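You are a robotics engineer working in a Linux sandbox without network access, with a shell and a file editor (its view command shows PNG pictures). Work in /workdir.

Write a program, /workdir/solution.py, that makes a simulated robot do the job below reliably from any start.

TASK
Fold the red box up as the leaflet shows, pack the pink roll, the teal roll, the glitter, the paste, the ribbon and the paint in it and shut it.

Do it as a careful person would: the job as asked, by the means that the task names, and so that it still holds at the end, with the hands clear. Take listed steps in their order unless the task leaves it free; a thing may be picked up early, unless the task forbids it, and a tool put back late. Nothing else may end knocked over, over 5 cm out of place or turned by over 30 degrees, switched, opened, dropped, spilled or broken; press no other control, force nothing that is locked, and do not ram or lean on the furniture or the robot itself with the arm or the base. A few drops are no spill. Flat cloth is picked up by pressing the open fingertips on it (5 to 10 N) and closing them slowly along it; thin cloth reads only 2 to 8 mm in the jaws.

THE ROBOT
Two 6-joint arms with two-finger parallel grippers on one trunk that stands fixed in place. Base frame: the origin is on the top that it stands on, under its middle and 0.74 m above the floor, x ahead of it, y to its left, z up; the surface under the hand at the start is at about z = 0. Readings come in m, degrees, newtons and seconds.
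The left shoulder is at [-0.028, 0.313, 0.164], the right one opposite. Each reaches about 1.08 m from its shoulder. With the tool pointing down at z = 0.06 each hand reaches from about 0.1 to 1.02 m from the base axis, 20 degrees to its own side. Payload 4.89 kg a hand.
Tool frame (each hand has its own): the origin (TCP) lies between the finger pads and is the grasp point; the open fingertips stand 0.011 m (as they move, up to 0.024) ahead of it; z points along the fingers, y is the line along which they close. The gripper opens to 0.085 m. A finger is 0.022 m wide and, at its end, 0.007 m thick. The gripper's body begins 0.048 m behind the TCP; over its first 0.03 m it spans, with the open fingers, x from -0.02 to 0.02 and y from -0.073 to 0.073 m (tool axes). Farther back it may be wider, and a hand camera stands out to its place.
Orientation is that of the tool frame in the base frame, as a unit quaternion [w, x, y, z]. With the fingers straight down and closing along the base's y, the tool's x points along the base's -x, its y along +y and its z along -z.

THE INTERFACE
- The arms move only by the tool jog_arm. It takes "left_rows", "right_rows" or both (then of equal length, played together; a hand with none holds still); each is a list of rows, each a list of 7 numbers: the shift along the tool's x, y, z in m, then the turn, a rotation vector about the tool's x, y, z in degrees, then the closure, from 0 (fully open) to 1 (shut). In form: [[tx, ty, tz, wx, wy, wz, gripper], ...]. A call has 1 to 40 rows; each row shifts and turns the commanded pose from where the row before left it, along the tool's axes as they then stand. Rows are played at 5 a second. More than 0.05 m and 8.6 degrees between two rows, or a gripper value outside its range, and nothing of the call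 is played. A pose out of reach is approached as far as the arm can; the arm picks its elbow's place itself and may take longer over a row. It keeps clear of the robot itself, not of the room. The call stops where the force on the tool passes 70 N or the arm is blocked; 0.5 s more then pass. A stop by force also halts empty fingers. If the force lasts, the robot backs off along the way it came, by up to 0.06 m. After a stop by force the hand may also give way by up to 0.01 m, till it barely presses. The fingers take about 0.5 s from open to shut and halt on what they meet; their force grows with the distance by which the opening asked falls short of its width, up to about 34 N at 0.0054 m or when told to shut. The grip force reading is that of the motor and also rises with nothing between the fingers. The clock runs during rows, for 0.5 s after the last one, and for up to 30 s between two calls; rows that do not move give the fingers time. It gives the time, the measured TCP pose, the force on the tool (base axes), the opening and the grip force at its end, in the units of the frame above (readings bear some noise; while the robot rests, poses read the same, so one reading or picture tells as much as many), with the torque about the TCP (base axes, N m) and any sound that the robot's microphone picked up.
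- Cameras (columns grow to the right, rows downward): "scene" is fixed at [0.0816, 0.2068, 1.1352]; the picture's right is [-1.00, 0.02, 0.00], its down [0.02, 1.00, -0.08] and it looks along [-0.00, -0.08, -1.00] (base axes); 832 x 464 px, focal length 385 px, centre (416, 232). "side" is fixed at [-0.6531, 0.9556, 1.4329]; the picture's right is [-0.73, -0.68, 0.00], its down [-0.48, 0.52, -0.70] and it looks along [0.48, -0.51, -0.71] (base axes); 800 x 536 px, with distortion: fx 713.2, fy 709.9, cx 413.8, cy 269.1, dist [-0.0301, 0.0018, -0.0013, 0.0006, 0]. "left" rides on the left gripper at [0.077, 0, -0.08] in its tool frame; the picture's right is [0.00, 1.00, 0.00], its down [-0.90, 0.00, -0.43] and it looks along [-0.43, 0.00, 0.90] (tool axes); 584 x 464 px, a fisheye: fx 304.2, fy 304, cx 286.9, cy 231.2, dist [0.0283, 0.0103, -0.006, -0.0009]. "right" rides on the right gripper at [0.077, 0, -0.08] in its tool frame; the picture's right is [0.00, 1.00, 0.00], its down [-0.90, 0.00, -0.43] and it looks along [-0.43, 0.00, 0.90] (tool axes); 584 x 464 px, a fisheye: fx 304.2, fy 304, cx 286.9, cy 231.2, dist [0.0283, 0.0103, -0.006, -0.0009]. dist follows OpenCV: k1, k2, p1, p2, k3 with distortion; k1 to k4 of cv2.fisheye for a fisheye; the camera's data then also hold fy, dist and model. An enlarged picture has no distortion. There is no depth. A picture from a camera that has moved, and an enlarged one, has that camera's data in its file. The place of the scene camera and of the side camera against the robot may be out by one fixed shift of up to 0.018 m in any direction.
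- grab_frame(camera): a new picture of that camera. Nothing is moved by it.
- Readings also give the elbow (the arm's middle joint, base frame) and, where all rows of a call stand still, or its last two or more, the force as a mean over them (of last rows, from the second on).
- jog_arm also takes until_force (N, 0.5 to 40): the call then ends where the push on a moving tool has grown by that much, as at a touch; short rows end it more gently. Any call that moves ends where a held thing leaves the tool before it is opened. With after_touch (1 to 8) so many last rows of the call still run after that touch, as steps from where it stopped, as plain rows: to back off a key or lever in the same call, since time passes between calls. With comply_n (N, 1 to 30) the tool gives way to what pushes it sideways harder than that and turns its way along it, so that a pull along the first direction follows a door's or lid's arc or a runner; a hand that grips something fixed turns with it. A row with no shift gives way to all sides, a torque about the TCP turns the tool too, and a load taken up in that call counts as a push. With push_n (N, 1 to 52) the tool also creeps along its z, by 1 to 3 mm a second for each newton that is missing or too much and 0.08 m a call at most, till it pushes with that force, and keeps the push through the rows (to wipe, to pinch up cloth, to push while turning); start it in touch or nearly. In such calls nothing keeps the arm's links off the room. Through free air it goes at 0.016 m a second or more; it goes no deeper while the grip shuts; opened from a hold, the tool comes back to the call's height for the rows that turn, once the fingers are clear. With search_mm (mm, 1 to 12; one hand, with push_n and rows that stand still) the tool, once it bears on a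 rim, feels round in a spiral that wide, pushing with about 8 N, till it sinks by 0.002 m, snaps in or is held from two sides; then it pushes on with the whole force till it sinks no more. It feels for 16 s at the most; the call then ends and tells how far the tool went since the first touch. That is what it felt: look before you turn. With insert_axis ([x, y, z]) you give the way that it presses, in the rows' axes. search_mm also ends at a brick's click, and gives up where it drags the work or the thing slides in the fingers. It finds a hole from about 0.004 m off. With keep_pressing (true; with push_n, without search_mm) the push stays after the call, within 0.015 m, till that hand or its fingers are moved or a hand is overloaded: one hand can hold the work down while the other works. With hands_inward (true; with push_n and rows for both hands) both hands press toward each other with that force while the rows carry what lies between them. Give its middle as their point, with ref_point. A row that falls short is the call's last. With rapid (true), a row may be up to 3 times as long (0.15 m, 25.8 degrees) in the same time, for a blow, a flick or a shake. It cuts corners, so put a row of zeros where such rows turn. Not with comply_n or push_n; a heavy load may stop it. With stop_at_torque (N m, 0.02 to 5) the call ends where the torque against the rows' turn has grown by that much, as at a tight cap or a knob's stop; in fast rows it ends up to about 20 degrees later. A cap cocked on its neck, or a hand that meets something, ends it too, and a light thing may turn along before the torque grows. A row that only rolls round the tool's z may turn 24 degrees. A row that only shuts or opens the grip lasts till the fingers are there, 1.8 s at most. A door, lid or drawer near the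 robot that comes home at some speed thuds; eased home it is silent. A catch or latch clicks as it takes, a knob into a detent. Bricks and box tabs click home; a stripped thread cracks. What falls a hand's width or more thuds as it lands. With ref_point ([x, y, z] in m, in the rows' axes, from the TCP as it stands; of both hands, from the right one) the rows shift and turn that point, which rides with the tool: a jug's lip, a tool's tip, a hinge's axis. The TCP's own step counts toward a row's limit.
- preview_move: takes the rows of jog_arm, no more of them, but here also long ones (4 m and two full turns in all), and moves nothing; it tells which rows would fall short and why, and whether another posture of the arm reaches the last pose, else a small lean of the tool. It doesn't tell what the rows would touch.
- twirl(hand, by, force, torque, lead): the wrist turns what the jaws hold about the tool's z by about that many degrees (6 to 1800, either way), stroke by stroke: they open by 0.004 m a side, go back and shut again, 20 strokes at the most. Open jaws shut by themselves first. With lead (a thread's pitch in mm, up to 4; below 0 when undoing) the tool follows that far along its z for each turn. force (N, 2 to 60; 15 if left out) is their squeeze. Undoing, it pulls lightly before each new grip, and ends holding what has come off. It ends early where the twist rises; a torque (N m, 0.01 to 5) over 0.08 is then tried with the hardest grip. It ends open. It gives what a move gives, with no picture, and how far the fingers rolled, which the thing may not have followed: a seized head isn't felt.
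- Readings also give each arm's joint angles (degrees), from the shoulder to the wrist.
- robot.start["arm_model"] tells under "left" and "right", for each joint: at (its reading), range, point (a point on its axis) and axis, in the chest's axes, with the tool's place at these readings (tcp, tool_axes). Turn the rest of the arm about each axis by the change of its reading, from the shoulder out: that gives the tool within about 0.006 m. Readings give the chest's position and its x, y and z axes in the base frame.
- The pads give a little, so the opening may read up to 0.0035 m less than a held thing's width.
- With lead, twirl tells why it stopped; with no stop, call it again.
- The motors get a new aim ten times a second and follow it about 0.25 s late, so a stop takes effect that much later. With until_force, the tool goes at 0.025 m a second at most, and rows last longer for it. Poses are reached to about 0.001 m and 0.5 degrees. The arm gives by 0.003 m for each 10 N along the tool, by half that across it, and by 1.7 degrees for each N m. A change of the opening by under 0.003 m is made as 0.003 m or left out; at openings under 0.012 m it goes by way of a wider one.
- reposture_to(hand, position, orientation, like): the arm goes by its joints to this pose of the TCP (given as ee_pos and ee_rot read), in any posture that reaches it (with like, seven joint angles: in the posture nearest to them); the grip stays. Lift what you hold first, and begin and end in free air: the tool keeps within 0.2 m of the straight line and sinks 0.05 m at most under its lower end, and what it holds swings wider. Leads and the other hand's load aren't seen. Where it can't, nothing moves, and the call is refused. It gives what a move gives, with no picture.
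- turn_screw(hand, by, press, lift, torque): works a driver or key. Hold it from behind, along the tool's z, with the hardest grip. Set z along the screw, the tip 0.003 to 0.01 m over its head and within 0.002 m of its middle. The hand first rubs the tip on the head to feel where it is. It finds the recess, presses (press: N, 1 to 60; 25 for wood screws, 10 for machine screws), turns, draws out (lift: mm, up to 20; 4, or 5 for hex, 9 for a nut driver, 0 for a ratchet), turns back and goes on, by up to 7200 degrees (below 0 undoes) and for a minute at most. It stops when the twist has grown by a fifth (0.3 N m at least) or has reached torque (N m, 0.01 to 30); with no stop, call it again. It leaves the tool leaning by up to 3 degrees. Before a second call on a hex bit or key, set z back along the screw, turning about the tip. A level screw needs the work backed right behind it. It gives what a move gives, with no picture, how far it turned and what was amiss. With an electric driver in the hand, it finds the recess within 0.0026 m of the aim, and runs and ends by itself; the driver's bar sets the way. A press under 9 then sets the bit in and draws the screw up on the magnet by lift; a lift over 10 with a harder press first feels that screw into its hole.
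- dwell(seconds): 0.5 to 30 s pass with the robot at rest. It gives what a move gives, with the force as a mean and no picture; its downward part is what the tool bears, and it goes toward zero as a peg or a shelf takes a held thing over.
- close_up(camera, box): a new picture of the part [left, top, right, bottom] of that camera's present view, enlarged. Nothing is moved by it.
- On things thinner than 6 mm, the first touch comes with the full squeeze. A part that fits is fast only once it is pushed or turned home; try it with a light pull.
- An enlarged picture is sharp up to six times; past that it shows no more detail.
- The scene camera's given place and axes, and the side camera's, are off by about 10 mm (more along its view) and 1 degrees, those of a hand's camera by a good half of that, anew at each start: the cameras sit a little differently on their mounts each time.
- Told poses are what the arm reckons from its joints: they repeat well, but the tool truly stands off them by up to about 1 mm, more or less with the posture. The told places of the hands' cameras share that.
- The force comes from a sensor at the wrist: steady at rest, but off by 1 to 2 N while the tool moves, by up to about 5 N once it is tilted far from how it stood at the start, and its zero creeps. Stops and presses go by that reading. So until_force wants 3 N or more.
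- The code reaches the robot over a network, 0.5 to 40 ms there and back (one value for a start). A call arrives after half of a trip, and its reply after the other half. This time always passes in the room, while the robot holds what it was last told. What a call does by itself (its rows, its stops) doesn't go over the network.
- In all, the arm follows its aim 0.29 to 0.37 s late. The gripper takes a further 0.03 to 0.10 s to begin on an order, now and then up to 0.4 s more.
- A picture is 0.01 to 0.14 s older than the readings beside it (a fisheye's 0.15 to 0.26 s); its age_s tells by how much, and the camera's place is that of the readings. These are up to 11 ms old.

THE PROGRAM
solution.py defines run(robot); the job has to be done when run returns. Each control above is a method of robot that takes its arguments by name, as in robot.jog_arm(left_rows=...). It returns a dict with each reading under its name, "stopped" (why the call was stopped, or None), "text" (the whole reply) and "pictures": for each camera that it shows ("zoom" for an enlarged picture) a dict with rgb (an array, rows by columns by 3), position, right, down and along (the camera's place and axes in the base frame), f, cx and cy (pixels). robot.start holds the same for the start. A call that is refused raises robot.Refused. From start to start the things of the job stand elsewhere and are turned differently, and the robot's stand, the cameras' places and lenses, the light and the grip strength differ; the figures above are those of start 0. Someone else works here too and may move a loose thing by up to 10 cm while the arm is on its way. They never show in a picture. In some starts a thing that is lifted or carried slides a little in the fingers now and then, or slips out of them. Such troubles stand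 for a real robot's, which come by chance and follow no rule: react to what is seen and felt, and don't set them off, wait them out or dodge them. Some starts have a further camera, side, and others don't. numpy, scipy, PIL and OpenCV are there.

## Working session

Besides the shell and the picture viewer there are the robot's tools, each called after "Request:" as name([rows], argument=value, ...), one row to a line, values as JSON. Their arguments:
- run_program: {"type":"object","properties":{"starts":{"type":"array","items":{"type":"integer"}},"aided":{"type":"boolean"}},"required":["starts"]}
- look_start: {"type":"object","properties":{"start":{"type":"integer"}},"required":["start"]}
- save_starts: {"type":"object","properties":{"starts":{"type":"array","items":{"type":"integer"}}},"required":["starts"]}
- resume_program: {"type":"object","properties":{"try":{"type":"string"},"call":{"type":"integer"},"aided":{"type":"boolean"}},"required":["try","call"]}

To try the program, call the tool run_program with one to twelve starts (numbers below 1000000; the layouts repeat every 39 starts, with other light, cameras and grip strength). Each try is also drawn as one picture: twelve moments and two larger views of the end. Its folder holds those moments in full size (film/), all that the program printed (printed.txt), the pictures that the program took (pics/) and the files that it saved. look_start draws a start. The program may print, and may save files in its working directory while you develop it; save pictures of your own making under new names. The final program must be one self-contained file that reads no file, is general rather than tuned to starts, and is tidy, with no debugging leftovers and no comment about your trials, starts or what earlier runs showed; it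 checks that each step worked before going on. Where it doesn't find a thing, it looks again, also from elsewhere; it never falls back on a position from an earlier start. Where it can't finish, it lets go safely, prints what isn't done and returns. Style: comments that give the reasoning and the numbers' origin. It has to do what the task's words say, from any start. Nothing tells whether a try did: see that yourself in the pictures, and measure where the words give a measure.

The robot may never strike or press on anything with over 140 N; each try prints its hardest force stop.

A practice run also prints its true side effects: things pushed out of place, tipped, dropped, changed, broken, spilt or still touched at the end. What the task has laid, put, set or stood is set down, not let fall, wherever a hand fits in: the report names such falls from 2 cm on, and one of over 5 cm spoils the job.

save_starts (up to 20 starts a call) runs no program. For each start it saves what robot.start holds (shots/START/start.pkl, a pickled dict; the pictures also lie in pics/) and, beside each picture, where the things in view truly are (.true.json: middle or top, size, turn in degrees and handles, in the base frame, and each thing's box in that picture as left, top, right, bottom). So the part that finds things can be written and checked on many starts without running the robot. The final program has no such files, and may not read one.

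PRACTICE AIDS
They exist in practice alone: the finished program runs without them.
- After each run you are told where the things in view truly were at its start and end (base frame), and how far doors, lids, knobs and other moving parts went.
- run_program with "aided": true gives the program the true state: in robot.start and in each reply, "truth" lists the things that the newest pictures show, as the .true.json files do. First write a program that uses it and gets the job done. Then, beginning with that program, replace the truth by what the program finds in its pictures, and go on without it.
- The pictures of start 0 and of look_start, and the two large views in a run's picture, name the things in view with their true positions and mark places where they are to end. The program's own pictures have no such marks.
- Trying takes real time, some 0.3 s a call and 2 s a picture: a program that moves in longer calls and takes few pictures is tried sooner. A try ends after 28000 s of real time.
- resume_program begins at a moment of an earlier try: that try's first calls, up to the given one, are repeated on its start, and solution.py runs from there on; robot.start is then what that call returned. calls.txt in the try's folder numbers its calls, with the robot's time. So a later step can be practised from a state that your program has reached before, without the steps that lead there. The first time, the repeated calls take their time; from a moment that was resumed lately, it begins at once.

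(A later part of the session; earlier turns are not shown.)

```bash
cd /workdir && for s in 17 35 8; do echo == $s; grep -n "swing_up\|fold_side\|drag\|press" runs/032_start$s/log.txt | head -42 | cut -c1-200; done
```

```text
== 17
3:#3 9s drag:531 l(24.5 -50.1 104.1) F(0.1 -0.3 0.3) w0.0 | r(224.2 -50.0 106.2) F(0.3 -0.4 -0.1) w0.0 left_ee_pos: [0.2064, 0.0333, 0.1278] / left_ee_rot: [0.001, 0.396, 0.918, 0.002] / left_wrist_fo
4:  #5 LOOK drag:532 ok 669 148.3 67.5 13.0 [150 68 13] 
5:#6 12s press:547 l(25.3 -50.3 2.8) F(-1.6 3.4 13.9) w0.0 | r(224.2 -49.8 4.2) F(-2.9 -2.1 13.3) w0.0 left_ee_pos: [0.1841, 0.0241, 0.0265] / left_ee_rot: [0.001, 0.4, 0.916, 0.002] / left_wrist_forc
6:#7 18s drag:539 l(126.8 -99.6 2.8) F(-5.1 0.9 13.8) w0.0 | r(311.1 -175.8 4.4) F(-2.9 4.6 10.7) w0.0 left_ee_pos: [0.2943, -0.0012, 0.0265] / left_ee_rot: [-0.002, 0.573, 0.82, -0.001] / left_wrist_
7:#8 21s drag:540 l(127.6 -99.1 108.0) F(0.2 -0.9 -0.1) w0.0 | r(310.8 -177.5 109.8) F(0.2 -0.2 0.0) w0.0 left_ee_pos: [0.2948, -0.0005, 0.1317] / left_ee_rot: [0.0, 0.574, 0.819, 0.001] / left_wrist_
8:  #10 LOOK drag:542 ok 440 266.4 50.3 -6.2 [268 51 -6] 
9:#11 26s fold_side:607 l(-58.7 152.0 109.1) F(0.6 -0.8 -0.5) w0.0 | r(43.6 -20.7 111.9) F(1.1 -0.7 0.1) w0.0 left_ee_pos: [0.2245, 0.2071, 0.1328] / left_ee_rot: [0.009, -0.667, 0.745, 0.011] / left_
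10:  #13 LOOK fold_side:607 ok 279 267.1 50.4 -6.2 [268 51 -6] 
11:#14 29s press:547 l(-58.3 152.2 5.0) F(-0.1 -0.9 -0.2) w0.0 | r(44.2 -20.4 6.6) F(-4.1 -4.9 21.2) w0.0 left_ee_pos: [0.2257, 0.2074, 0.0287] / left_ee_rot: [0.009, -0.667, 0.745, 0.011] / left_wris
12:#15 30s swing_up:587 l(-58.4 152.2 0.3) F(-2.7 0.9 8.0) w0.0 | r(44.2 -20.4 6.6) F(-4.0 -4.6 21.2) w0.0 left_ee_pos: [0.2256, 0.2074, 0.024] / left_ee_rot: [0.009, -0.667, 0.745, 0.01] / left_wrist
13:#16 32s swing_up:594 l(-57.8 148.7 0.3) F(-1.2 4.9 3.9) w0.0 | r(44.3 -20.3 6.6) F(-3.9 -4.5 21.0) w0.0 left_ee_pos: [0.2258, 0.2038, 0.024] / left_ee_rot: [0.011, -0.668, 0.744, 0.012] / left_wris
14:#17 34s swing_up:599 l(-57.9 148.6 0.4) F(-0.8 6.9 4.1) w0.0 | r(44.6 -20.3 6.6) F(-3.2 -4.6 21.0) w0.0 left_ee_pos: [0.2257, 0.2036, 0.0241] / left_ee_rot: [0.012, -0.668, 0.744, 0.012] / left_wri
15:#18 35s swing_up:599 l(-57.9 148.3 0.4) F(-0.6 7.1 4.1) w0.0 | r(44.7 -20.4 6.6) F(-3.1 -4.6 20.9) w0.0 left_ee_pos: [0.2256, 0.2034, 0.0241] / left_ee_rot: [0.012, -0.668, 0.744, 0.012] / left_wri
16:#19 36s swing_up:599 l(-58.2 147.4 0.4) F(-0.3 8.5 4.3) w0.0 | r(45.3 -20.5 6.5) F(-1.3 -5.1 20.6) w0.0 left_ee_pos: [0.2252, 0.2025, 0.0241] / left_ee_rot: [0.012, -0.668, 0.744, 0.012] / left_wri
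17:#20 37s swing_up:599 l(-58.3 147.3 0.4) F(-3.2 8.7 5.0) w0.0 | r(45.4 -20.6 6.5) F(-1.0 -5.3 20.4) w0.0 left_ee_pos: [0.2252, 0.2024, 0.0241] / left_ee_rot: [0.011, -0.667, 0.745, 0.014] / left_wri
18:#21 39s swing_up:599 l(-58.3 146.8 0.4) F(-2.8 11.0 5.5) w0.0 | r(45.7 -20.8 6.5) F(-0.3 -5.4 20.3) w0.0 left_ee_pos: [0.2251, 0.2018, 0.0241] / left_ee_rot: [0.013, -0.667, 0.745, 0.015] / left_wr
19:#22 41s swing_up:600 l(-58.0 123.8 40.0) F(0.1 -0.7 -1.0) w0.0 | r(45.5 -20.9 6.6) F(-0.5 -6.1 20.6) w0.0 left_ee_pos: [0.2229, 0.1791, 0.0637] / left_ee_rot: [0.009, -0.667, 0.745, 0.011] / left_w
20:#23 44s fold_side:613 l(-58.2 69.5 27.0) F(-0.5 -0.1 -1.0) w0.0 | r(45.6 -20.9 6.6) F(-0.7 -5.8 20.4) w0.0 left_ee_pos: [0.2168, 0.1252, 0.0507] / left_ee_rot: [0.009, -0.667, 0.745, 0.011] / left_
21:#24 49s fold_side:614 l(-58.2 69.4 27.2) F(0.1 -0.1 -0.8) w0.0 | r(45.6 -20.8 6.6) F(-0.7 -5.4 20.3) w0.0 left_ee_pos: [0.2168, 0.1251, 0.0509] / left_ee_rot: [0.009, -0.667, 0.745, 0.011] / left_w
22:#25 52s fold_side:615 l(-57.9 122.2 104.6) F(-0.3 -0.5 -1.1) w0.0 | r(45.6 -20.7 6.5) F(-0.5 -5.4 20.2) w0.0 left_ee_pos: [0.2229, 0.1775, 0.1283] / left_ee_rot: [0.009, -0.667, 0.745, 0.011] / lef
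23:  #26 LOOK fold_side:616 ok 131 266.2 48.7 -5.1 [269 49 -5] Ls=-0[0]
24:#27 54s fold_side:617 l(-54.5 124.9 104.5) F(-0.7 -0.4 -0.7) w0.0 | r(44.2 -20.1 109.8) F(0.1 -0.5 -0.2) w0.0 left_ee_pos: [0.223, 0.1773, 0.1282] / left_ee_rot: [0.009, -0.667, 0.745, 0.011] / lef
25:#28 58s fold_side:607 l(-45.0 19.2 109.5) F(1.5 0.4 -0.8) w0.0 | r(51.7 -153.1 109.9) F(0.3 0.3 -0.1) w0.0 left_ee_pos: [0.2157, 0.0752, 0.1318] / left_ee_rot: [0.172, 0.296, 0.939, -0.022] / left_
26:  #30 LOOK fold_side:607 ok 389 266.6 48.6 -5.1 [268 49 -5] Ls=1[0]
27:#31 61s press:547 l(-45.5 19.4 6.3) F(-1.8 4.8 25.4) w0.0 | r(51.2 -153.1 4.9) F(0.2 -0.3 0.1) w0.0 left_ee_pos: [0.2155, 0.0753, 0.0285] / left_ee_rot: [0.174, 0.296, 0.939, -0.022] / left_wrist_f
28:#32 63s swing_up:587 l(-45.5 19.3 6.3) F(-1.5 5.0 25.2) w0.0 | r(51.3 -153.2 0.0) F(-0.9 -1.4 6.2) w0.0 left_ee_pos: [0.2155, 0.0752, 0.0285] / left_ee_rot: [0.174, 0.296, 0.939, -0.022] / left_wri
29:#33 65s swing_up:594 l(-45.4 19.3 6.3) F(-1.2 5.2 25.4) w0.0 | r(51.6 -148.7 0.1) F(-0.9 -2.1 3.6) w0.0 left_ee_pos: [0.2156, 0.0752, 0.0285] / left_ee_rot: [0.174, 0.296, 0.939, -0.022] / left_wri
30:#34 66s swing_up:599 l(-45.4 19.2 6.3) F(-1.6 4.9 25.5) w0.0 | r(51.5 -147.8 0.2) F(-1.3 -4.3 4.3) w0.0 left_ee_pos: [0.2156, 0.0751, 0.0285] / left_ee_rot: [0.175, 0.296, 0.939, -0.022] / left_wri
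31:#35 67s swing_up:599 l(-45.4 19.2 6.3) F(-1.2 4.6 25.4) w0.0 | r(51.5 -147.8 0.2) F(1.5 -8.5 4.5) w0.0 left_ee_pos: [0.2156, 0.0751, 0.0285] / left_ee_rot: [0.175, 0.296, 0.939, -0.022] / left_wris
32:#36 68s swing_up:599 l(-45.4 19.3 6.3) F(-1.3 4.4 25.7) w0.0 | r(51.5 -147.8 0.3) F(1.7 -11.4 5.2) w0.0 left_ee_pos: [0.2156, 0.0752, 0.0285] / left_ee_rot: [0.175, 0.296, 0.939, -0.022] / left_wri
33:#37 71s swing_up:600 l(-45.4 19.5 6.3) F(-1.3 5.5 25.6) w0.0 | r(51.5 -126.2 39.8) F(1.5 -6.5 2.7) w0.0 left_ee_pos: [0.2157, 0.0754, 0.0285] / left_ee_rot: [0.174, 0.296, 0.939, -0.022] / left_wri
34:#38 74s fold_side:613 l(-45.2 19.4 6.3) F(-1.2 5.6 25.8) w0.0 | r(51.0 -70.9 29.0) F(-0.6 -3.0 4.8) w0.0 left_ee_pos: [0.2158, 0.0753, 0.0285] / left_ee_rot: [0.175, 0.296, 0.939, -0.022] / left_wr
35:#39 79s fold_side:614 l(-45.2 19.4 6.3) F(-0.5 5.0 25.2) w0.0 | r(51.0 -70.5 28.7) F(-0.3 -2.6 3.9) w0.0 left_ee_pos: [0.2158, 0.0753, 0.0285] / left_ee_rot: [0.175, 0.296, 0.939, -0.022] / left_wr
36:#40 81s fold_side:615 l(-45.2 19.3 6.3) F(-0.4 5.5 25.3) w0.0 | r(51.4 -123.2 105.2) F(0.1 0.1 -0.4) w0.0 left_ee_pos: [0.2158, 0.0752, 0.0285] / left_ee_rot: [0.175, 0.296, 0.939, -0.022] / left_w
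37:  #41 LOOK fold_side:616 ok 120 266.4 48.3 -4.6 [269 49 -4] Ls=-1[0] Rs=78[78]
38:#42 83s fold_side:617 l(-45.2 20.0 107.1) F(1.9 0.3 -1.3) w0.0 | r(50.5 -123.2 105.1) F(0.1 0.0 -0.5) w0.0 left_ee_pos: [0.2156, 0.0753, 0.1294] / left_ee_rot: [0.172, 0.296, 0.939, -0.022] / left_
== 35
3:#3 9s drag:531 l(25.4 -50.1 104.5) F(0.1 0.1 0.0) w0.0 | r(224.3 -50.1 105.8) F(-0.3 -0.0 0.3) w0.0  
4:  #5 LOOK drag:532 ok 660 158.9 96.5 -2.8 [160 96 -3] 
5:#6 12s press:547 l(24.7 -49.8 3.0) F(-4.9 2.6 16.0) w0.0 | r(224.4 -50.1 4.1) F(-2.7 -1.8 12.7) w0.0  
6:#7 18s drag:539 l(139.8 -90.4 2.6) F(-6.7 1.0 15.4) w0.0 | r(338.0 -113.9 4.2) F(-5.4 2.4 10.2) w0.0  
7:#8 20s drag:540 l(141.1 -90.0 107.9) F(-0.3 -0.3 -0.5) w0.0 | r(338.4 -114.8 109.9) F(-0.0 0.3 -0.9) w0.0  
8:  #10 LOOK drag:542 ok 442 268.8 53.3 -8.0 [270 53 -8] 
9:#11 25s fold_side:607 l(-57.8 152.1 109.2) F(-0.0 -1.1 0.1) w0.0 | r(44.4 -20.3 112.3) F(-0.0 0.3 0.3) w0.0  
10:  #13 LOOK fold_side:607 ok 253 269.6 53.9 -8.2 [270 53 -8] 
11:#14 28s press:547 l(-58.2 152.7 5.1) F(0.4 -0.5 0.3) w0.0 | r(44.6 -20.6 6.3) F(-5.2 -4.1 20.9) w0.0  
12:#15 30s swing_up:587 l(-57.8 152.0 0.5) F(-2.3 1.7 8.5) w0.0 | r(44.6 -20.6 6.3) F(-5.2 -4.0 20.7) w0.0  
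13:#16 32s swing_up:594 l(-57.7 147.9 0.4) F(-1.4 1.3 3.4) w0.0 | r(44.6 -20.6 6.3) F(-5.1 -4.0 20.8) w0.0  
14:#17 33s swing_up:599 l(-57.7 147.7 0.4) F(-1.3 3.5 4.8) w0.0 | r(44.7 -20.6 6.3) F(-4.8 -3.8 20.8) w0.0  
15:#18 34s swing_up:599 l(-57.9 146.5 0.6) F(-0.2 9.1 5.2) w0.0 | r(45.3 -20.8 6.2) F(-3.1 -4.6 20.4) w0.0  
16:#19 36s swing_up:599 l(-58.0 146.4 0.6) F(-0.6 8.5 5.2) w0.0 | r(45.4 -20.8 6.2) F(-2.5 -4.6 20.1) w0.0  
17:#20 37s swing_up:599 l(-58.1 146.2 0.6) F(-0.9 8.3 5.2) w0.0 | r(45.5 -20.7 6.2) F(-2.2 -4.6 20.2) w0.0  
18:#21 38s swing_up:599 l(-58.1 146.0 0.6) F(-2.4 10.8 6.0) w0.0 | r(45.6 -20.8 6.2) F(-2.0 -4.8 20.0) w0.0  
19:#22 41s swing_up:600 l(-58.4 125.1 40.3) F(-1.3 7.3 3.8) w0.0 | r(46.0 -21.2 6.1) F(-0.7 -6.3 19.9) w0.0  
20:#23 44s fold_side:613 l(-57.8 69.9 28.2) F(0.6 2.1 3.7) w0.0 | r(46.0 -21.2 6.1) F(-0.7 -5.5 20.2) w0.0  
21:#24 48s fold_side:614 l(-57.8 69.8 28.2) F(0.4 2.1 3.4) w0.0 | r(46.0 -21.1 6.1) F(-0.7 -5.7 20.0) w0.0  
22:#25 51s fold_side:615 l(-57.9 121.9 104.2) F(0.0 -0.3 -0.8) w0.0 | r(45.9 -21.0 6.1) F(-0.8 -5.5 20.1) w0.0  
23:  #26 LOOK fold_side:616 ok 80 270.8 52.3 -6.7 [271 51 -7] Ls=76[77]
24:#27 53s fold_side:617 l(-56.3 124.8 104.1) F(-0.4 -0.3 -0.5) w0.0 | r(42.4 -19.9 109.8) F(-0.3 -0.5 0.0) w0.0  
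25:#28 58s fold_side:607 l(-45.4 19.5 109.9) F(0.1 0.0 0.1) w0.0 | r(51.8 -152.6 110.1) F(-0.8 0.7 -0.7) w0.0  
26:  #30 LOOK fold_side:607 ok 317 269.8 52.7 -6.8 [271 51 -7] Ls=77[77]
27:#31 61s press:547 l(-45.0 19.4 6.2) F(-3.0 3.6 27.5) w0.0 | r(51.4 -152.6 5.2) F(0.3 0.4 -0.3) w0.0  
28:#32 62s swing_up:587 l(-44.9 19.5 6.2) F(-3.0 3.4 27.1) w0.0 | r(51.8 -152.7 0.2) F(-1.7 -0.8 3.8) w0.0  
29:#33 64s swing_up:594 l(-44.9 19.5 6.2) F(-2.7 2.8 27.3) w0.0 | r(51.9 -149.3 0.4) F(0.3 -4.1 3.5) w0.0  
30:#34 66s swing_up:599 l(-44.9 19.5 6.2) F(-2.7 3.0 27.2) w0.0 | r(51.9 -149.3 0.4) F(1.4 -7.3 4.1) w0.0  
31:#35 67s swing_up:599 l(-44.9 19.5 6.2) F(-2.7 3.1 27.1) w0.0 | r(51.9 -149.2 0.4) F(2.7 -10.3 4.7) w0.0  
32:#36 70s swing_up:600 l(-44.7 19.7 6.2) F(-2.5 3.9 27.5) w0.0 | r(51.8 -125.3 39.4) F(-0.4 0.3 -0.7) w0.0  
33:#37 73s fold_side:613 l(-44.7 19.6 6.2) F(-2.0 3.9 27.1) w0.0 | r(51.6 -69.7 27.8) F(-0.2 0.1 -0.6) w0.0  
34:#38 77s fold_side:614 l(-44.6 19.6 6.2) F(-1.9 3.7 27.4) w0.0 | r(51.7 -69.9 27.8) F(-0.3 0.2 -0.6) w0.0  
35:#39 80s fold_side:615 l(-44.6 19.5 6.2) F(-1.4 3.9 27.2) w0.0 | r(51.4 -122.4 105.6) F(-0.3 0.4 -0.7) w0.0  
36:  #40 LOOK fold_side:616 ok 180 270.3 53.5 -6.3 [271 52 -6] Ls=77[77] Rs=0[0]
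37:#41 82s fold_side:617 l(-45.9 19.7 107.7) F(0.1 -0.2 -0.3) w0.0 | r(49.9 -123.5 105.5) F(-0.3 0.4 -0.6) w0.0  
40:#45 89s press:547 l(-104.5 116.7 14.9) F(0.2 -0.7 0.4) w0.0 | r(54.6 -15.3 6.1) F(-4.2 -3.7 20.6) w0.0  
== 8
3:#3 10s drag:531 l(24.8 -50.0 104.4) F(-0.4 0.4 -0.1) w0.0 | r(225.1 -50.5 106.9) F(0.4 -0.9 0.7) w0.0 left_ee_pos: [0.2027, 0.0389, 0.1281] / left_ee_rot: [-0.001, 0.491, 0.871, 0.002] / left_wrist_
4:  #5 LOOK drag:532 ok 669 183.3 93.9 -2.1 [183 95 -2] 
5:#6 13s press:547 l(24.8 -49.7 3.4) F(-3.3 3.9 14.5) w0.0 | r(224.9 -49.5 4.2) F(-2.5 -1.9 10.9) w0.0 left_ee_pos: [0.2063, 0.0433, 0.0271] / left_ee_rot: [-0.001, 0.516, 0.856, 0.002] / left_wrist_f
6:#7 18s drag:539 l(114.1 -90.0 3.4) F(-5.6 3.2 14.6) w0.0 | r(312.5 -116.3 4.1) F(-4.6 2.9 11.0) w0.0 left_ee_pos: [0.2941, -0.0002, 0.0271] / left_ee_rot: [-0.002, 0.574, 0.819, -0.001] / left_wrist
7:#8 20s drag:540 l(114.6 -90.5 108.5) F(-0.4 0.6 -0.5) w0.0 | r(312.3 -117.9 110.1) F(0.1 -0.1 0.2) w0.0 left_ee_pos: [0.2946, -0.0007, 0.1322] / left_ee_rot: [-0.002, 0.574, 0.819, 0.0] / left_wrist
8:  #10 LOOK drag:542 ok 429 273.3 53.7 -8.5 [273 55 -9] 
9:#11 25s fold_side:607 l(-58.5 152.4 110.0) F(-0.2 0.3 -0.1) w0.0 | r(44.7 -19.6 112.2) F(0.7 -0.6 1.8) w0.0 left_ee_pos: [0.2381, 0.2126, 0.1337] / left_ee_rot: [0.008, -0.651, 0.759, 0.009] / left_
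10:  #13 LOOK fold_side:607 ok 287 273.7 54.9 -8.7 [273 55 -9] 
11:#14 28s press:547 l(-58.5 152.1 5.4) F(-0.6 0.5 0.2) w0.0 | r(44.8 -20.5 6.2) F(-3.2 -3.2 19.8) w0.0 left_ee_pos: [0.2388, 0.2135, 0.0291] / left_ee_rot: [0.009, -0.651, 0.759, 0.009] / left_wrist_
12:#15 30s swing_up:587 l(-58.6 152.2 0.9) F(-2.3 1.5 6.9) w0.0 | r(44.9 -20.4 6.2) F(-3.2 -3.2 19.6) w0.0 left_ee_pos: [0.2388, 0.2137, 0.0246] / left_ee_rot: [0.007, -0.651, 0.759, 0.009] / left_wri
13:#16 31s swing_up:594 l(-58.5 148.4 0.8) F(-1.2 2.4 3.5) w0.0 | r(44.9 -20.4 6.2) F(-2.6 -2.9 19.8) w0.0 left_ee_pos: [0.2383, 0.2098, 0.0245] / left_ee_rot: [0.009, -0.651, 0.759, 0.01] / left_wris
14:#17 33s swing_up:599 l(-58.6 147.6 1.1) F(-0.0 6.3 3.7) w0.0 | r(44.9 -20.4 6.3) F(-2.7 -3.1 19.7) w0.0 left_ee_pos: [0.238, 0.209, 0.0248] / left_ee_rot: [0.011, -0.651, 0.759, 0.01] / left_wrist_
15:#18 34s swing_up:599 l(-58.7 147.3 1.1) F(-1.8 8.3 4.2) w0.0 | r(45.2 -20.5 6.3) F(-2.2 -3.1 19.7) w0.0 left_ee_pos: [0.2379, 0.2086, 0.0248] / left_ee_rot: [0.011, -0.651, 0.759, 0.012] / left_wri
16:#19 35s swing_up:599 l(-58.9 147.1 1.1) F(-2.0 8.8 4.5) w0.0 | r(45.4 -20.5 6.3) F(-1.8 -3.6 19.5) w0.0 left_ee_pos: [0.2377, 0.2085, 0.0248] / left_ee_rot: [0.011, -0.651, 0.759, 0.012] / left_wri
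17:#20 36s swing_up:599 l(-58.9 146.9 1.1) F(-1.9 8.9 4.5) w0.0 | r(45.8 -20.4 6.2) F(-1.3 -3.6 19.7) w0.0 left_ee_pos: [0.2376, 0.2083, 0.0248] / left_ee_rot: [0.011, -0.651, 0.759, 0.012] / left_wri
18:#21 38s swing_up:599 l(-59.1 146.0 1.1) F(-1.8 10.6 4.7) w0.0 | r(46.4 -20.7 6.1) F(0.5 -4.5 19.0) w0.0 left_ee_pos: [0.2373, 0.2074, 0.0248] / left_ee_rot: [0.011, -0.651, 0.758, 0.012] / left_wri
19:#22 40s swing_up:600 l(-58.8 122.6 39.8) F(-0.4 0.5 -0.2) w0.0 | r(46.6 -21.0 5.9) F(0.9 -5.6 19.1) w0.0 left_ee_pos: [0.2341, 0.1844, 0.0635] / left_ee_rot: [0.008, -0.651, 0.759, 0.009] / left_wr
20:#23 44s fold_side:613 l(-58.6 70.3 27.4) F(-0.7 0.7 -0.2) w0.0 | r(46.6 -20.7 5.9) F(0.9 -4.8 19.1) w0.0 left_ee_pos: [0.2264, 0.1327, 0.0511] / left_ee_rot: [0.008, -0.651, 0.759, 0.009] / left_wr
21:#24 48s fold_side:614 l(-58.1 69.6 27.5) F(-0.2 0.6 -0.1) w0.0 | r(46.6 -20.7 5.9) F(0.5 -4.7 18.9) w0.0 left_ee_pos: [0.2268, 0.1319, 0.0512] / left_ee_rot: [0.008, -0.651, 0.759, 0.009] / left_wr
22:#25 51s fold_side:615 l(-58.6 122.4 105.6) F(-0.4 0.6 -0.5) w0.0 | r(46.6 -20.6 5.9) F(0.9 -4.4 19.2) w0.0 left_ee_pos: [0.2342, 0.1842, 0.1293] / left_ee_rot: [0.009, -0.651, 0.759, 0.009] / left_
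23:  #26 LOOK fold_side:616 ok 124 274.8 52.3 -7.1 [274 53 -7] Ls=7[7]
24:#27 53s fold_side:617 l(-56.5 126.4 105.6) F(-0.4 0.7 -0.6) w0.0 | r(42.6 -19.0 110.2) F(0.3 -0.4 1.1) w0.0 left_ee_pos: [0.2343, 0.1841, 0.1293] / left_ee_rot: [0.009, -0.651, 0.759, 0.009] / left
25:#28 57s fold_side:607 l(-45.6 19.4 110.1) F(1.1 1.2 0.4) w0.0 | r(51.7 -152.4 110.2) F(0.2 -0.3 -0.3) w0.0 left_ee_pos: [0.2248, 0.0807, 0.1324] / left_ee_rot: [0.169, 0.312, 0.935, -0.024] / left_
26:  #30 LOOK fold_side:607 ok 356 273.6 51.2 -7.1 [273 53 -7] Ls=13[7]
27:#31 60s press:547 l(-45.5 20.0 6.6) F(-2.6 4.5 26.9) w0.0 | r(51.6 -152.4 5.6) F(0.0 -0.4 0.3) w0.0 left_ee_pos: [0.2237, 0.0802, 0.0289] / left_ee_rot: [0.171, 0.312, 0.934, -0.024] / left_wrist_f
28:#32 62s swing_up:587 l(-45.5 20.0 6.6) F(-2.4 4.4 27.0) w0.0 | r(51.5 -152.3 0.0) F(-0.9 -1.4 3.8) w0.0 left_ee_pos: [0.2237, 0.0802, 0.0289] / left_ee_rot: [0.171, 0.312, 0.934, -0.024] / left_wri
29:#33 64s swing_up:594 l(-45.4 19.9 6.7) F(-2.4 4.2 27.8) w0.0 | r(52.3 -148.3 0.1) F(0.2 -2.5 3.7) w0.0 left_ee_pos: [0.2236, 0.0802, 0.0289] / left_ee_rot: [0.174, 0.313, 0.934, -0.024] / left_wris
30:#34 65s swing_up:599 l(-45.3 19.8 6.7) F(-2.4 4.0 27.7) w0.0 | r(52.3 -146.7 0.0) F(-0.1 -3.9 4.1) w0.0 left_ee_pos: [0.2237, 0.0801, 0.0289] / left_ee_rot: [0.174, 0.313, 0.934, -0.024] / left_wri
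31:#35 67s swing_up:599 l(-45.3 19.8 6.7) F(-2.1 4.3 27.6) w0.0 | r(52.3 -146.6 0.1) F(0.6 -9.2 5.0) w0.0 left_ee_pos: [0.2237, 0.0801, 0.0289] / left_ee_rot: [0.174, 0.313, 0.934, -0.024] / left_wris
32:#36 68s swing_up:599 l(-45.3 19.9 6.7) F(-2.3 4.1 27.6) w0.0 | r(52.4 -146.6 0.1) F(0.8 -8.6 5.1) w0.0 left_ee_pos: [0.2237, 0.0802, 0.0289] / left_ee_rot: [0.174, 0.313, 0.934, -0.024] / left_wris
33:#37 69s swing_up:599 l(-45.3 19.9 6.7) F(-2.3 4.4 27.7) w0.0 | r(52.4 -146.6 0.1) F(0.8 -8.9 5.0) w0.0 left_ee_pos: [0.2237, 0.0802, 0.0289] / left_ee_rot: [0.174, 0.313, 0.934, -0.024] / left_wris
34:#38 70s swing_up:599 l(-45.4 20.0 6.7) F(-2.2 4.3 27.9) w0.0 | r(52.5 -146.4 0.1) F(0.8 -13.0 5.7) w0.0 left_ee_pos: [0.2237, 0.0802, 0.0289] / left_ee_rot: [0.173, 0.312, 0.934, -0.024] / left_wri
35:#39 73s swing_up:600 l(-45.3 20.4 6.7) F(-2.1 5.3 27.8) w0.0 | r(52.9 -125.3 41.5) F(2.0 -11.9 8.5) w0.0 left_ee_pos: [0.2238, 0.0805, 0.0289] / left_ee_rot: [0.173, 0.312, 0.934, -0.022] / left_wr
36:#40 76s fold_side:613 l(-45.3 20.3 6.7) F(-2.1 5.4 27.8) w0.0 | r(52.0 -69.8 29.2) F(-0.8 -2.0 3.1) w0.0 left_ee_pos: [0.2238, 0.0805, 0.0289] / left_ee_rot: [0.173, 0.312, 0.934, -0.023] / left_wr
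37:#41 81s fold_side:614 l(-45.2 20.2 6.7) F(-1.8 5.1 27.8) w0.0 | r(52.1 -69.7 29.1) F(-0.8 -2.1 2.7) w0.0 left_ee_pos: [0.2239, 0.0804, 0.0289] / left_ee_rot: [0.173, 0.313, 0.934, -0.024] / left_wr
38:#42 84s fold_side:615 l(-45.2 20.2 6.7) F(-1.6 4.6 27.6) w0.0 | r(51.8 -122.8 105.8) F(-0.4 -0.2 -0.4) w0.0 left_ee_pos: [0.2239, 0.0804, 0.0289] / left_ee_rot: [0.173, 0.313, 0.934, -0.024] / left
39:  #43 LOOK fold_side:616 ok 98 274.2 51.1 -6.5 [274 54 -7] Ls=13[7] Rs=77[77]
40:#44 86s fold_side:617 l(-46.2 19.8 108.0) F(1.0 0.8 0.1) w0.0 | r(49.9 -123.1 105.7) F(-0.4 -0.2 -0.4) w0.0 left_ee_pos: [0.2234, 0.0797, 0.1303] / left_ee_rot: [0.171, 0.313, 0.934, -0.025] / left
43:#48 91s press:547 l(-104.2 113.8 4.1) F(-1.5 -0.2 5.2) w0.0 | r(56.0 -14.9 46.4) F(0.3 0.1 1.8) w0.0 left_ee_pos: [0.1886, 0.1783, 0.0272] / left_ee_rot: [-0.08, 0.743, 0.661, -0.07] / left_wrist_f
```

```bash
cd /workdir && cat steps.py half2.py
```

```text
from dev import *
PIV={'Ls':(0,86.4),'Rs':(0,-86.4),'F':(-71.5,0),'B':(71.5,0)}
def find(g,cams=('left','right','scene')):
    for c in cams:
        g.look(c)
        if 'red box' in g.seen: break
    b=g.truth['red box']; a=[(0,0)]; w=[b['centre'][:2]]
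    for n in g.seen:
        k=SHORT.get(n)
        if k in PIV: a.append(PIV[k]); w.append(g.truth[n]['pivot'][:2])
    a=np.array(a,float); w=np.array(w)*1000; da,dw=a-a.mean(0),w-w.mean(0); y0=np.radians(b['yaw']+90)
    k=60.**2; yaw=np.degrees(np.arctan2((da[:,0]*dw[:,1]-da[:,1]*dw[:,0]).sum()+k*np.sin(y0),(da*dw).sum()+k*np.cos(y0)))
    g.B=rot('z',yaw); g.c=A(*(w.mean(0)-g.B[:2,:2]@a.mean(0)),0); g.yaw=yaw
def home(g):
    c,B=g.c,g.B; g.world()
    g.go2({'left':[(A(250,110,170),O(180),0)],'right':[(A(410,-140,170),O(0),0)]}); g.c,g.B=c,B
def drag(g,goal=(288,57,-15)):
    spots={'left':A(40,0,0),'right':A(220,0,0)}; Rs={'left':O(150),'right':O(-60)}
    g.go2({h:[(tip(spots[h]+A(0,0,70),Rs[h],0),Rs[h],0)] for h in spots})
    g.go2({h:[(tip(spots[h]+A(0,0,5),Rs[h],0),)] for h in spots},step=15)
    for h in spots: press(g,h,13)
    g.say('pressed')
    for i in range(5):
        find(g); dc=g.B.T@(A(goal[0],goal[1],0)-g.c); dy=goal[2]-g.yaw; print('err',dc,dy)
        if np.linalg.norm(dc)<4 and abs(dy)<2: break
        if i==0: dc=dc*0.5; dy*=0.3
        ks={}
        for h in spots:
            p,R=g.local(h); d=(dc+(rot('z',dy)-np.eye(3))@p)/0.8; ks[h]=(p,d)
        n=int(np.ceil(max(np.linalg.norm(d) for p,d in ks.values())/4))
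        g.go2({h:[(p+d*(j+1)/n,) for j in range(n)] for h,(p,d) in ks.items()}); g.say('dragged')
    g.go2({h:[(g.local(h)[0]+A(0,0,8),None,None,4),(g.local(h)[0]+A(0,0,90),)] for h in spots})
def hold(g,h,at,R,force=22):
    g.go(h,(tip(A(*at,100),R,0),R,0)); g.go(h,(tip(A(*at,9),R,0),),step=20); f=press(g,h,force); g.say('hold',[h])
def unhold(g,h):
    p,R=g.local(h); g.go(h,(p+A(0,0,12),None,None,4),(p+A(0,0,100),)); g.sync(h)
def az(d): return np.degrees(np.arctan2(d[1],d[0]))
def lift(g,h,out,hinge,reach,push=10,inward=False):
    """closed peg, its narrow side against the edge. returns the function that places its pushing corner"""
    R=O(az(out)+180*inward,1.5,az(out)+180)
    pad=lambda r,z: hinge+out*r+Z*z-R@A(11 if inward else -11,0,tipz(0))
    g.go(h,(pad(reach+3,100),R,0)); g.go(h,(pad(reach+3,4),),step=20)
    f0=g.F(h); g.go(h,(pad(reach+3,-2),),(None,),(None,),step=2); f=(g.F(h)-f0)[2]; zt=g.P(h)[2]-pad(0,0)[2]; print('  table %.1f force %.1f'%(zt,f))
    z0=zt-0.8; r=reach-push/6
    g.go(h,(pad(reach+3,z0),),(pad(r,z0),),(None,),(None,),step=1.5)
    for i in range(6):
        f=(g.F(h)-f0)@out; print('  edge %.1f'%r,fm(g.F(h)-f0),fm(g.P(h)-pad(0,0)))
        if f>push*0.85: break
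        r-=np.clip((push-f)/5,0.4,1.5); g.go(h,(pad(r,z0),),(None,),(None,))
    return pad,r,z0,zt
def side(g,s,peak=140):
    h='left' if s>0 else 'right'; o=OTHER[h]
    hold(g,o,(45*s,-20*s),O(0,20,0) if s>0 else O(150,20,150))
    out=A(0,s,0); pad,r,z0,zt=lift(g,h,out,A(-54 if s>0 else 35,86.4*s,0),51.1,12)
    L=50.5
    g.go(h,*[(pad(r-L+L*cos(a)+1.2*sin(a),z0+(L-1.5)*sin(a)),) for a in np.r_[3,7:56:6]]); g.say('arc'); g.look(h)
    face=lambda a,r: pad(r*cos(a)+1.5*sin(a),zt+1.5+r*sin(a)-1.5*cos(a))
    g.go(h,(pad(15,zt+37),),*[(face(a,38),) for a in np.linspace(90,peak,7)],(None,),step=5); g.say('over'); g.look(h)
    g.robot.dwell(seconds=12)
    g.go(h,*[(face(a,38),) for a in np.linspace(peak,90,4)],(pad(25,42),),(pad(25,110),),step=10); g.look(h)
    unhold(g,o)
def ear(g,a,s,peak=145,wait=8):
    h='left' if a<0 else 'right'; S=rot('x',-s*13); R=O(90 if a<0 else -90)
    def peg(phi,z,gap=0,r=36):
        d=S@A(a*cos(phi),-s*sin(phi),0); n=S@A(a*sin(phi),s*cos(phi),0)
        return tip(A(68.3*a,86.4*s,1.5)+S@Z*z+r*d+(11*abs(n@R[:,0])+13*abs(n@R[:,1])+1.5+gap+max(0,-30*n[2]))*n,R,0)
    g.go(h,(peg(0,20,7)+Z*85,R,0)); g.go(h,(peg(0,20,7),),step=20)
    g.go(h,*[(peg(p,20),) for p in np.linspace(0,peak,19)],(None,)); g.say('ear %d'%peak); g.look(h); g.robot.dwell(seconds=wait)
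    g.go(h,*[(peg(p,20),) for p in np.linspace(peak,60,8)],(peg(60,20)+Z*85,)); g.look(h)
def ears(g):
    for a,s in((-1,1),(-1,-1),(1,-1),(1,1)):
        if a<0: 
            if s>0: hold(g,'right',(45,0),O(0,20,0))
        elif s<0:
            unhold(g,'right'); g.go('left',(A(-60,0,130),)); find(g); hold(g,'left',(-25,0),O(150,20,170))
        ear(g,a,s); g.say('MARK ear')
    unhold(g,'left')
def peg(g,h,out,hinge,reach,inward,push=5.5):
    R=O(az(out)+180*inward,1.5,az(out)+180)
    pad=lambda r,z: hinge+out*r+Z*z-R@A(11 if inward else -11,0,tipz(0))
    g.go(h,(pad(reach+3,110),R,0)); g.go(h,(pad(reach+3,4),),(None,),(None,),step=20)
    f0=g.F(h); g.go(h,(pad(reach+3,-2),),(None,),(None,),step=2); f=(g.F(h)-f0)[2]; zt=g.P(h)[2]-pad(0,0)[2]; print('  table %.1f force %.1f'%(zt,f))
    z0=-2+(f-3)/3.2; r=reach+0.5
    g.go(h,(pad(reach+3,z0),),(pad(r,z0),),(None,),(None,),step=1.5)
    for i in range(8):
        f=(g.F(h)-f0)@out; edge=(g.P(h)-pad(0,0))@out; print('  edge %.1f'%r,fm(g.F(h)-f0),fm(g.P(h)-pad(0,0)))
        if f>push: break
        r-=0.8; g.go(h,(pad(r,z0),),(None,),(None,))
    return pad,edge,r,z0,zt
def front_up(g):
    h='left'; hold(g,'right',(35,0),O(0,22,0))
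    pad,L,r,z0,zt=peg(g,h,A(-1,0,0),A(-71.5,-10,0),106.5,True)
    at=lambda a: (lambda c: pad(c*cos(a),z0+c*sin(a)))(L-np.interp(a,[0,10,20,25],[L-r,L-r+0.5,L-r+1.8,L-r+2.4]))
    for aa in([1,2,3.5,5,7,10],[13,16,19,22]):
        g.go(h,*[(at(a),) for a in aa],(None,),(None,)); g.say('arc %d'%aa[-1],[h]); g.look(h)
    g.robot.dwell(seconds=10); g.look(h)
    g.go(h,*[(at(a),) for a in(18,14,10,6)],(pad(L+3,6),),(pad(L+3,z0+0.5),),(None,)); g.look(h)
    e=3.5
    at=lambda a: (lambda c: pad(c*cos(a),zt-e+c*sin(a)))(L-np.interp(a,[2,10,20,40,70],[1.3,1.7,3,4,4]))
    for aa in([2,2,3.5,5,7,10],[13,16,20],[24,28,32,36,40],[45,50,55,60,65,70]):
        g.go(h,*[(at(a),) for a in aa],(None,),(None,)); g.say('arc %d'%aa[-1],[h]); g.look(h)
    g.go(h,(pad(15,82),),(pad(-3,76),),step=5); g.say('up'); g.look(h); g.robot.dwell(seconds=5)
    g.go(h,(pad(65,70),),(pad(65,120),),step=10); g.look(h); g.say('MARK front up')
def roll(g):
    h='left'; R=O(90); v=5
    inner=lambda u,z,w: A(u-w/2,v,z+tipz(w))      # pad-side tip corner of the inner finger
    g.go(h,(inner(-140,120,0),R,0)); g.go(h,(inner(-140,72,0),))
    g.go(h,*[(inner(u,z,0),) for u,z in[(-100,72),(-76,74),(-62,72)]],step=6); g.say('over1'); g.look(h)
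    g.go(h,*[(inner(u,z,0),) for u,z in[(-50,66),(-43,56)]],step=4); g.say('over2'); g.look(h); g.look('side',(-60,0,40),200)
    g.go(h,*[(inner(-43,56,w),None,w) for w in(8,16,24,32,40,44)],(None,)); g.say('opened'); g.look(h)
    g.go(h,(inner(-43,40,44),),step=4); g.say('caught'); g.look(h)
    g.go(h,(inner(-43,34,36),None,36),(inner(-43,22,36),),step=4); g.say('down'); g.look(h); g.look('side',(-60,0,40),200)
    for w,z in((28,18),(21,15),(15,12)):
        g.go(h,(inner(-75+w,z,w),None,w),(None,),(None,)); g.say('close'); g.look(h)
    g.go(h,(inner(-73+9.3,11,9.3),None,0),(None,),(None,)); g.say('shut'); g.look(h)
    g.go(h,(None,None,30),(None,),(None,)); g.look(h); g.by(h,A(0,0,100)); g.look(h); g.say('MARK rolled')
from steps import *
from chk import *
def state(g,st=None):
    find(g); st=dict(st or TRAY); st.update(x=g.c[0],y=g.c[1],yaw=g.yaw); g.world(); return st
def angles(g,st): st.update(B=52.5 if st.get('B',0)>30 else -2)
def back(p,d): return (p[0]-p[1][:,2]*d,p[1],p[2])
def wd(p,w): return (p[0],p[1],w)
def sweep(st,n,**to):
    a={k:st.get(k,0) for k in to}; out=[dict(st,**{k:a[k]+(to[k]-a[k])*i/n for k in to}) for i in range(1,n+1)]; st.update(to); return out
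HOLD=lambda s: wd(front(s,0,O(90)),0)
def take(g,st):
    p=HOLD(st); g.go('left',wd(back(p,55),30)); g.go('left',wd(p,30),step=15); g.go('left',wd(p,0),(None,),(None,)); g.say('took')
def wing(st,s,w=0): return wd(grip(st,'Lw' if s>0 else 'Rw',(222,s*115),(1,0),22,1,3),w)
def fold_wing(g,st,s,top=147):
    n='Lw' if s>0 else 'Rw'
    g.go('right',*[wing(x,s) for x in sweep(st,12,**{n:top*0.6})]); g.say('half'); g.look('right')
    g.go('right',*[wing(x,s) for x in sweep(st,9,**{n:top})],(None,)); g.say('top'); g.look('right'); g.look('side',A(st['x']+60,st['y'],120),400); g.robot.dwell(seconds=5)
    g.go('right',*[wing(x,s) for x in sweep(st,8,**{n:88})]); g.go('right',wing(st,s,14),(None,)); g.go('right',back(wing(st,s,14),60),step=15); g.look('right'); g.say('MARK wing')
def raise_back(g,st):
    g.go('left',*[HOLD(x) for x in sweep(st,6,pitch=24)],(None,)); g.say('pitched'); angles(g,st)
    g.go('right',(A(430,-150,170),O(-60),30)); g.go('right',back(wing(st,-1,30),50)); g.go('right',wing(st,-1,30),step=15); g.go('right',wing(st,-1),(None,),(None,)); g.say('pinched'); g.look('right')
    xs=sweep(st,6,pitch=0,B=26,Lid=0); g.go2({'left':[HOLD(x) for x in xs],'right':[wing(x,-1) for x in xs]}); g.say('level')
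    g.go('right',*[wing(x,-1) for x in sweep(st,10,B=90)],(None,)); g.say('upright'); g.look('right'); g.robot.dwell(seconds=5)
    g.go('right',*[wing(x,-1) for x in sweep(st,4,B=65)])
def carry(g,st,x,y,yaw):
    g.go('left',*[HOLD(s) for s in sweep(st,1,z=3)+sweep(st,12,x=x,y=y,yaw=yaw)+sweep(st,1,z=0)],(None,)); g.say('carried')
def left_wing(g,st):
    angles(g,st)
    g.go('right',back(wing(st,1,30),60)); g.go('right',wing(st,1,30),step=15); g.go('right',wing(st,1),(None,),(None,)); g.say('pinched'); g.look('right')
    g.go('right',*[wing(x,1) for x in sweep(st,2,B=66,Lid=0)]); fold_wing(g,st,1)
def flapg(st,w=0): return wd(grip(st,'Fl',(277,-20),(0,1),60,1,3),w)
def fold_flap(g,st,top=128):
    angles(g,st); st.update(Fl=-11,Lid=2)
    g.go('right',(g.local('right')[0]+A(0,-40,40),None,30)); g.go('right',back(flapg(st,30),40)); g.go('right',flapg(st,30),step=15); g.go('right',flapg(st),(None,),(None,)); g.say('pinched'); g.look('right')
    g.go('right',*[flapg(x) for x in sweep(st,14,Fl=top,B=24,Lid=0)],(None,)); g.say('top'); g.look('right'); g.robot.dwell(seconds=5)
    g.go('right',*[flapg(x) for x in sweep(st,8,Fl=76,B=52)]); g.go('right',flapg(st,16),(None,)); g.go('right',back(flapg(st,16),45),step=15); g.look('right'); g.say('MARK flap')
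```

```bash
cd /workdir && ls runs/032_start9 runs/032_start9/film runs/032_start9/pics | head -100; cat mont.py; sed -n 90,106p runs/032_start9/calls.txt | cut -c1-200
```

```text
runs/032_start9:
calls.txt
film
film.png
log.txt
pics
printed.txt
solution.py
state_10.pkl
state_104.pkl
state_13.pkl
state_2.pkl
state_23.pkl
state_27.pkl
state_39.pkl
state_43.pkl
state_48.pkl
state_5.pkl
state_52.pkl
state_57.pkl
state_61.pkl
state_67.pkl
state_71.pkl
state_76.pkl
state_80.pkl
state_90.pkl
state_94.pkl

runs/032_start9/film:
00_0s.png
01_17s.png
02_36s.png
03_53s.png
04_71s.png
05_84s.png
06_104s.png
07_120s.png
08_146s.png
09_162s.png
10_197s.png
11_223s.png

runs/032_start9/pics:
000_left.json
000_left.png
000_right.json
000_right.png
000_scene.json
000_scene.png
000_side.json
000_side.png
002_left.json
002_left.png
005_left.json
005_left.png
006_right.json
006_right.png
011_left.json
011_left.png
012_right.json
012_right.png
015_left.json
015_left.png
016_right.json
016_right.png
029_left.json
029_left.png
033_left.json
033_left.png
034_right.json
034_right.png
050_right.json
050_right.png
054_left.json
054_left.png
055_right.json
055_right.png
062_left.json
062_left.png
065_left.json
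065_left.png
066_right.json
066_right.png
073_left.json
073_left.png
077_left.json
077_left.png
078_right.json
078_right.png
085_right.json
085_right.png
089_left.json
089_left.png
090_right.json
090_right.png
096_right.json
096_right.png
100_left.json
100_left.png
101_right.json
import sys,cv2,numpy as np
# usage: mont.py out cols width files...
out=sys.argv[1]; c=int(sys.argv[2]); w=int(sys.argv[3]); fs=sys.argv[4:]
ims=[]
for f in fs:
    i=cv2.imread(f); i=cv2.resize(i,(w,int(i.shape[0]*w/i.shape[1])),interpolation=cv2.INTER_AREA)
    cv2.putText(i,f.split('/')[-1][:-4],(3,14),0,0.45,(0,255,255),1); ims.append(i)
h=max(i.shape[0] for i in ims)
ims=[np.pad(i,((0,h-i.shape[0]),(0,0),(0,0))) for i in ims]
while len(ims)%c: ims.append(ims[0]*0)
cv2.imwrite(out,np.vstack([np.hstack(ims[i:i+c]) for i in range(0,len(ims),c)]))
90 177.8 s grab_frame
91 184.8 s jog_arm
92 187.3 s dwell
93 189.8 s jog_arm
94 189.8 s grab_frame
95 197.3 s jog_arm
96 201.2 s jog_arm
97 205.1 s jog_arm
98 207.0 s jog_arm
99 215.8 s jog_arm
100 217.7 s jog_arm
101 219.0 s jog_arm
102 221.1 s jog_arm
103 221.1 s grab_frame
104 221.1 s grab_frame
105 223.0 s jog_arm
```

```bash
cd /workdir && cat s3.py | head -40; grep -v "^ *$" runs/028_start1/printed.txt | head -80 | cut -c1-220
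```

```text
from chk import *
import builtins,sys
pr=builtins.print
def back(p,d): return (p[0]-p[1][:,2]*d,p[1],p[2])
def op_flap(b,gam,side,cam,B1,top,hold,v,floor_):
    out=[]
    for t in(-1,1,.3,.6,.8):
        st=dict(TRAY,**b,B=53+(B1-53)*max(t,0),Fl=top*t if t>0 else -8,Lw=85,Rw=85); p=grip(st,'Fl',(277,v),(0,side),gam,cam,3 if t>0 else 30)
        r=clear({'right':p if t>0 else back(p,40),'left':hold(st)},st,{'right':('Fl','Lid') if t<1 else ('Fl','Lid')})
        if t<0: r=min(r,footprint(st))
        out.append((round(r[0]),r[1],t))
        if r[0]<floor_: break
    return min(out)
rng=np.random.default_rng(int(sys.argv[1])); res=[]
for i in range(6000):
    b=dict(x=rng.integers(200,330),y=rng.integers(0,100),yaw=rng.integers(-95,15)); B1=rng.integers(20,40); c=rng.choice([1,-1]); gam=rng.integers(45,91); side=rng.choice([1,-1]); v=rng.choice([-25,0,25])
    r=op_flap(b,gam,side,c,B1,128,lambda st:front(st,0,O(90)),v,15)
    if r[0]>15: res.append((r,*map(int,(*b.values(),B1,c,gam,side,v))))
for r in sorted(res,reverse=True)[:12]: pr(r)
```

```bash
cd /workdir && ls runs/032_start9/pics | grep png | tail -8; python3 mont.py /tmp/m.png 2 640 runs/032_start9/film/10_197s.png runs/032_start9/film/11_223s.png $(ls runs/032_start9/pics/*.png | tail -4); ls runs/028_start1 runs/028_start1/pics | grep -v json | head -40; cat runs/028_start1/log.txt 2>/dev/null | cut -c1-220 | head -70
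```

```text
090_right.png
096_right.png
100_left.png
101_right.png
113_left.png
118_left.png
129_left.png
130_right.png
runs/028_start1:
calls.txt
film
film.png
pics
printed.txt
solution.py

runs/028_start1/pics:
202_left.png
204_left.png
206_left.png
208_left.png
214_left.png
216_left.png
218_left.png
220_left.png
222_left.png
```

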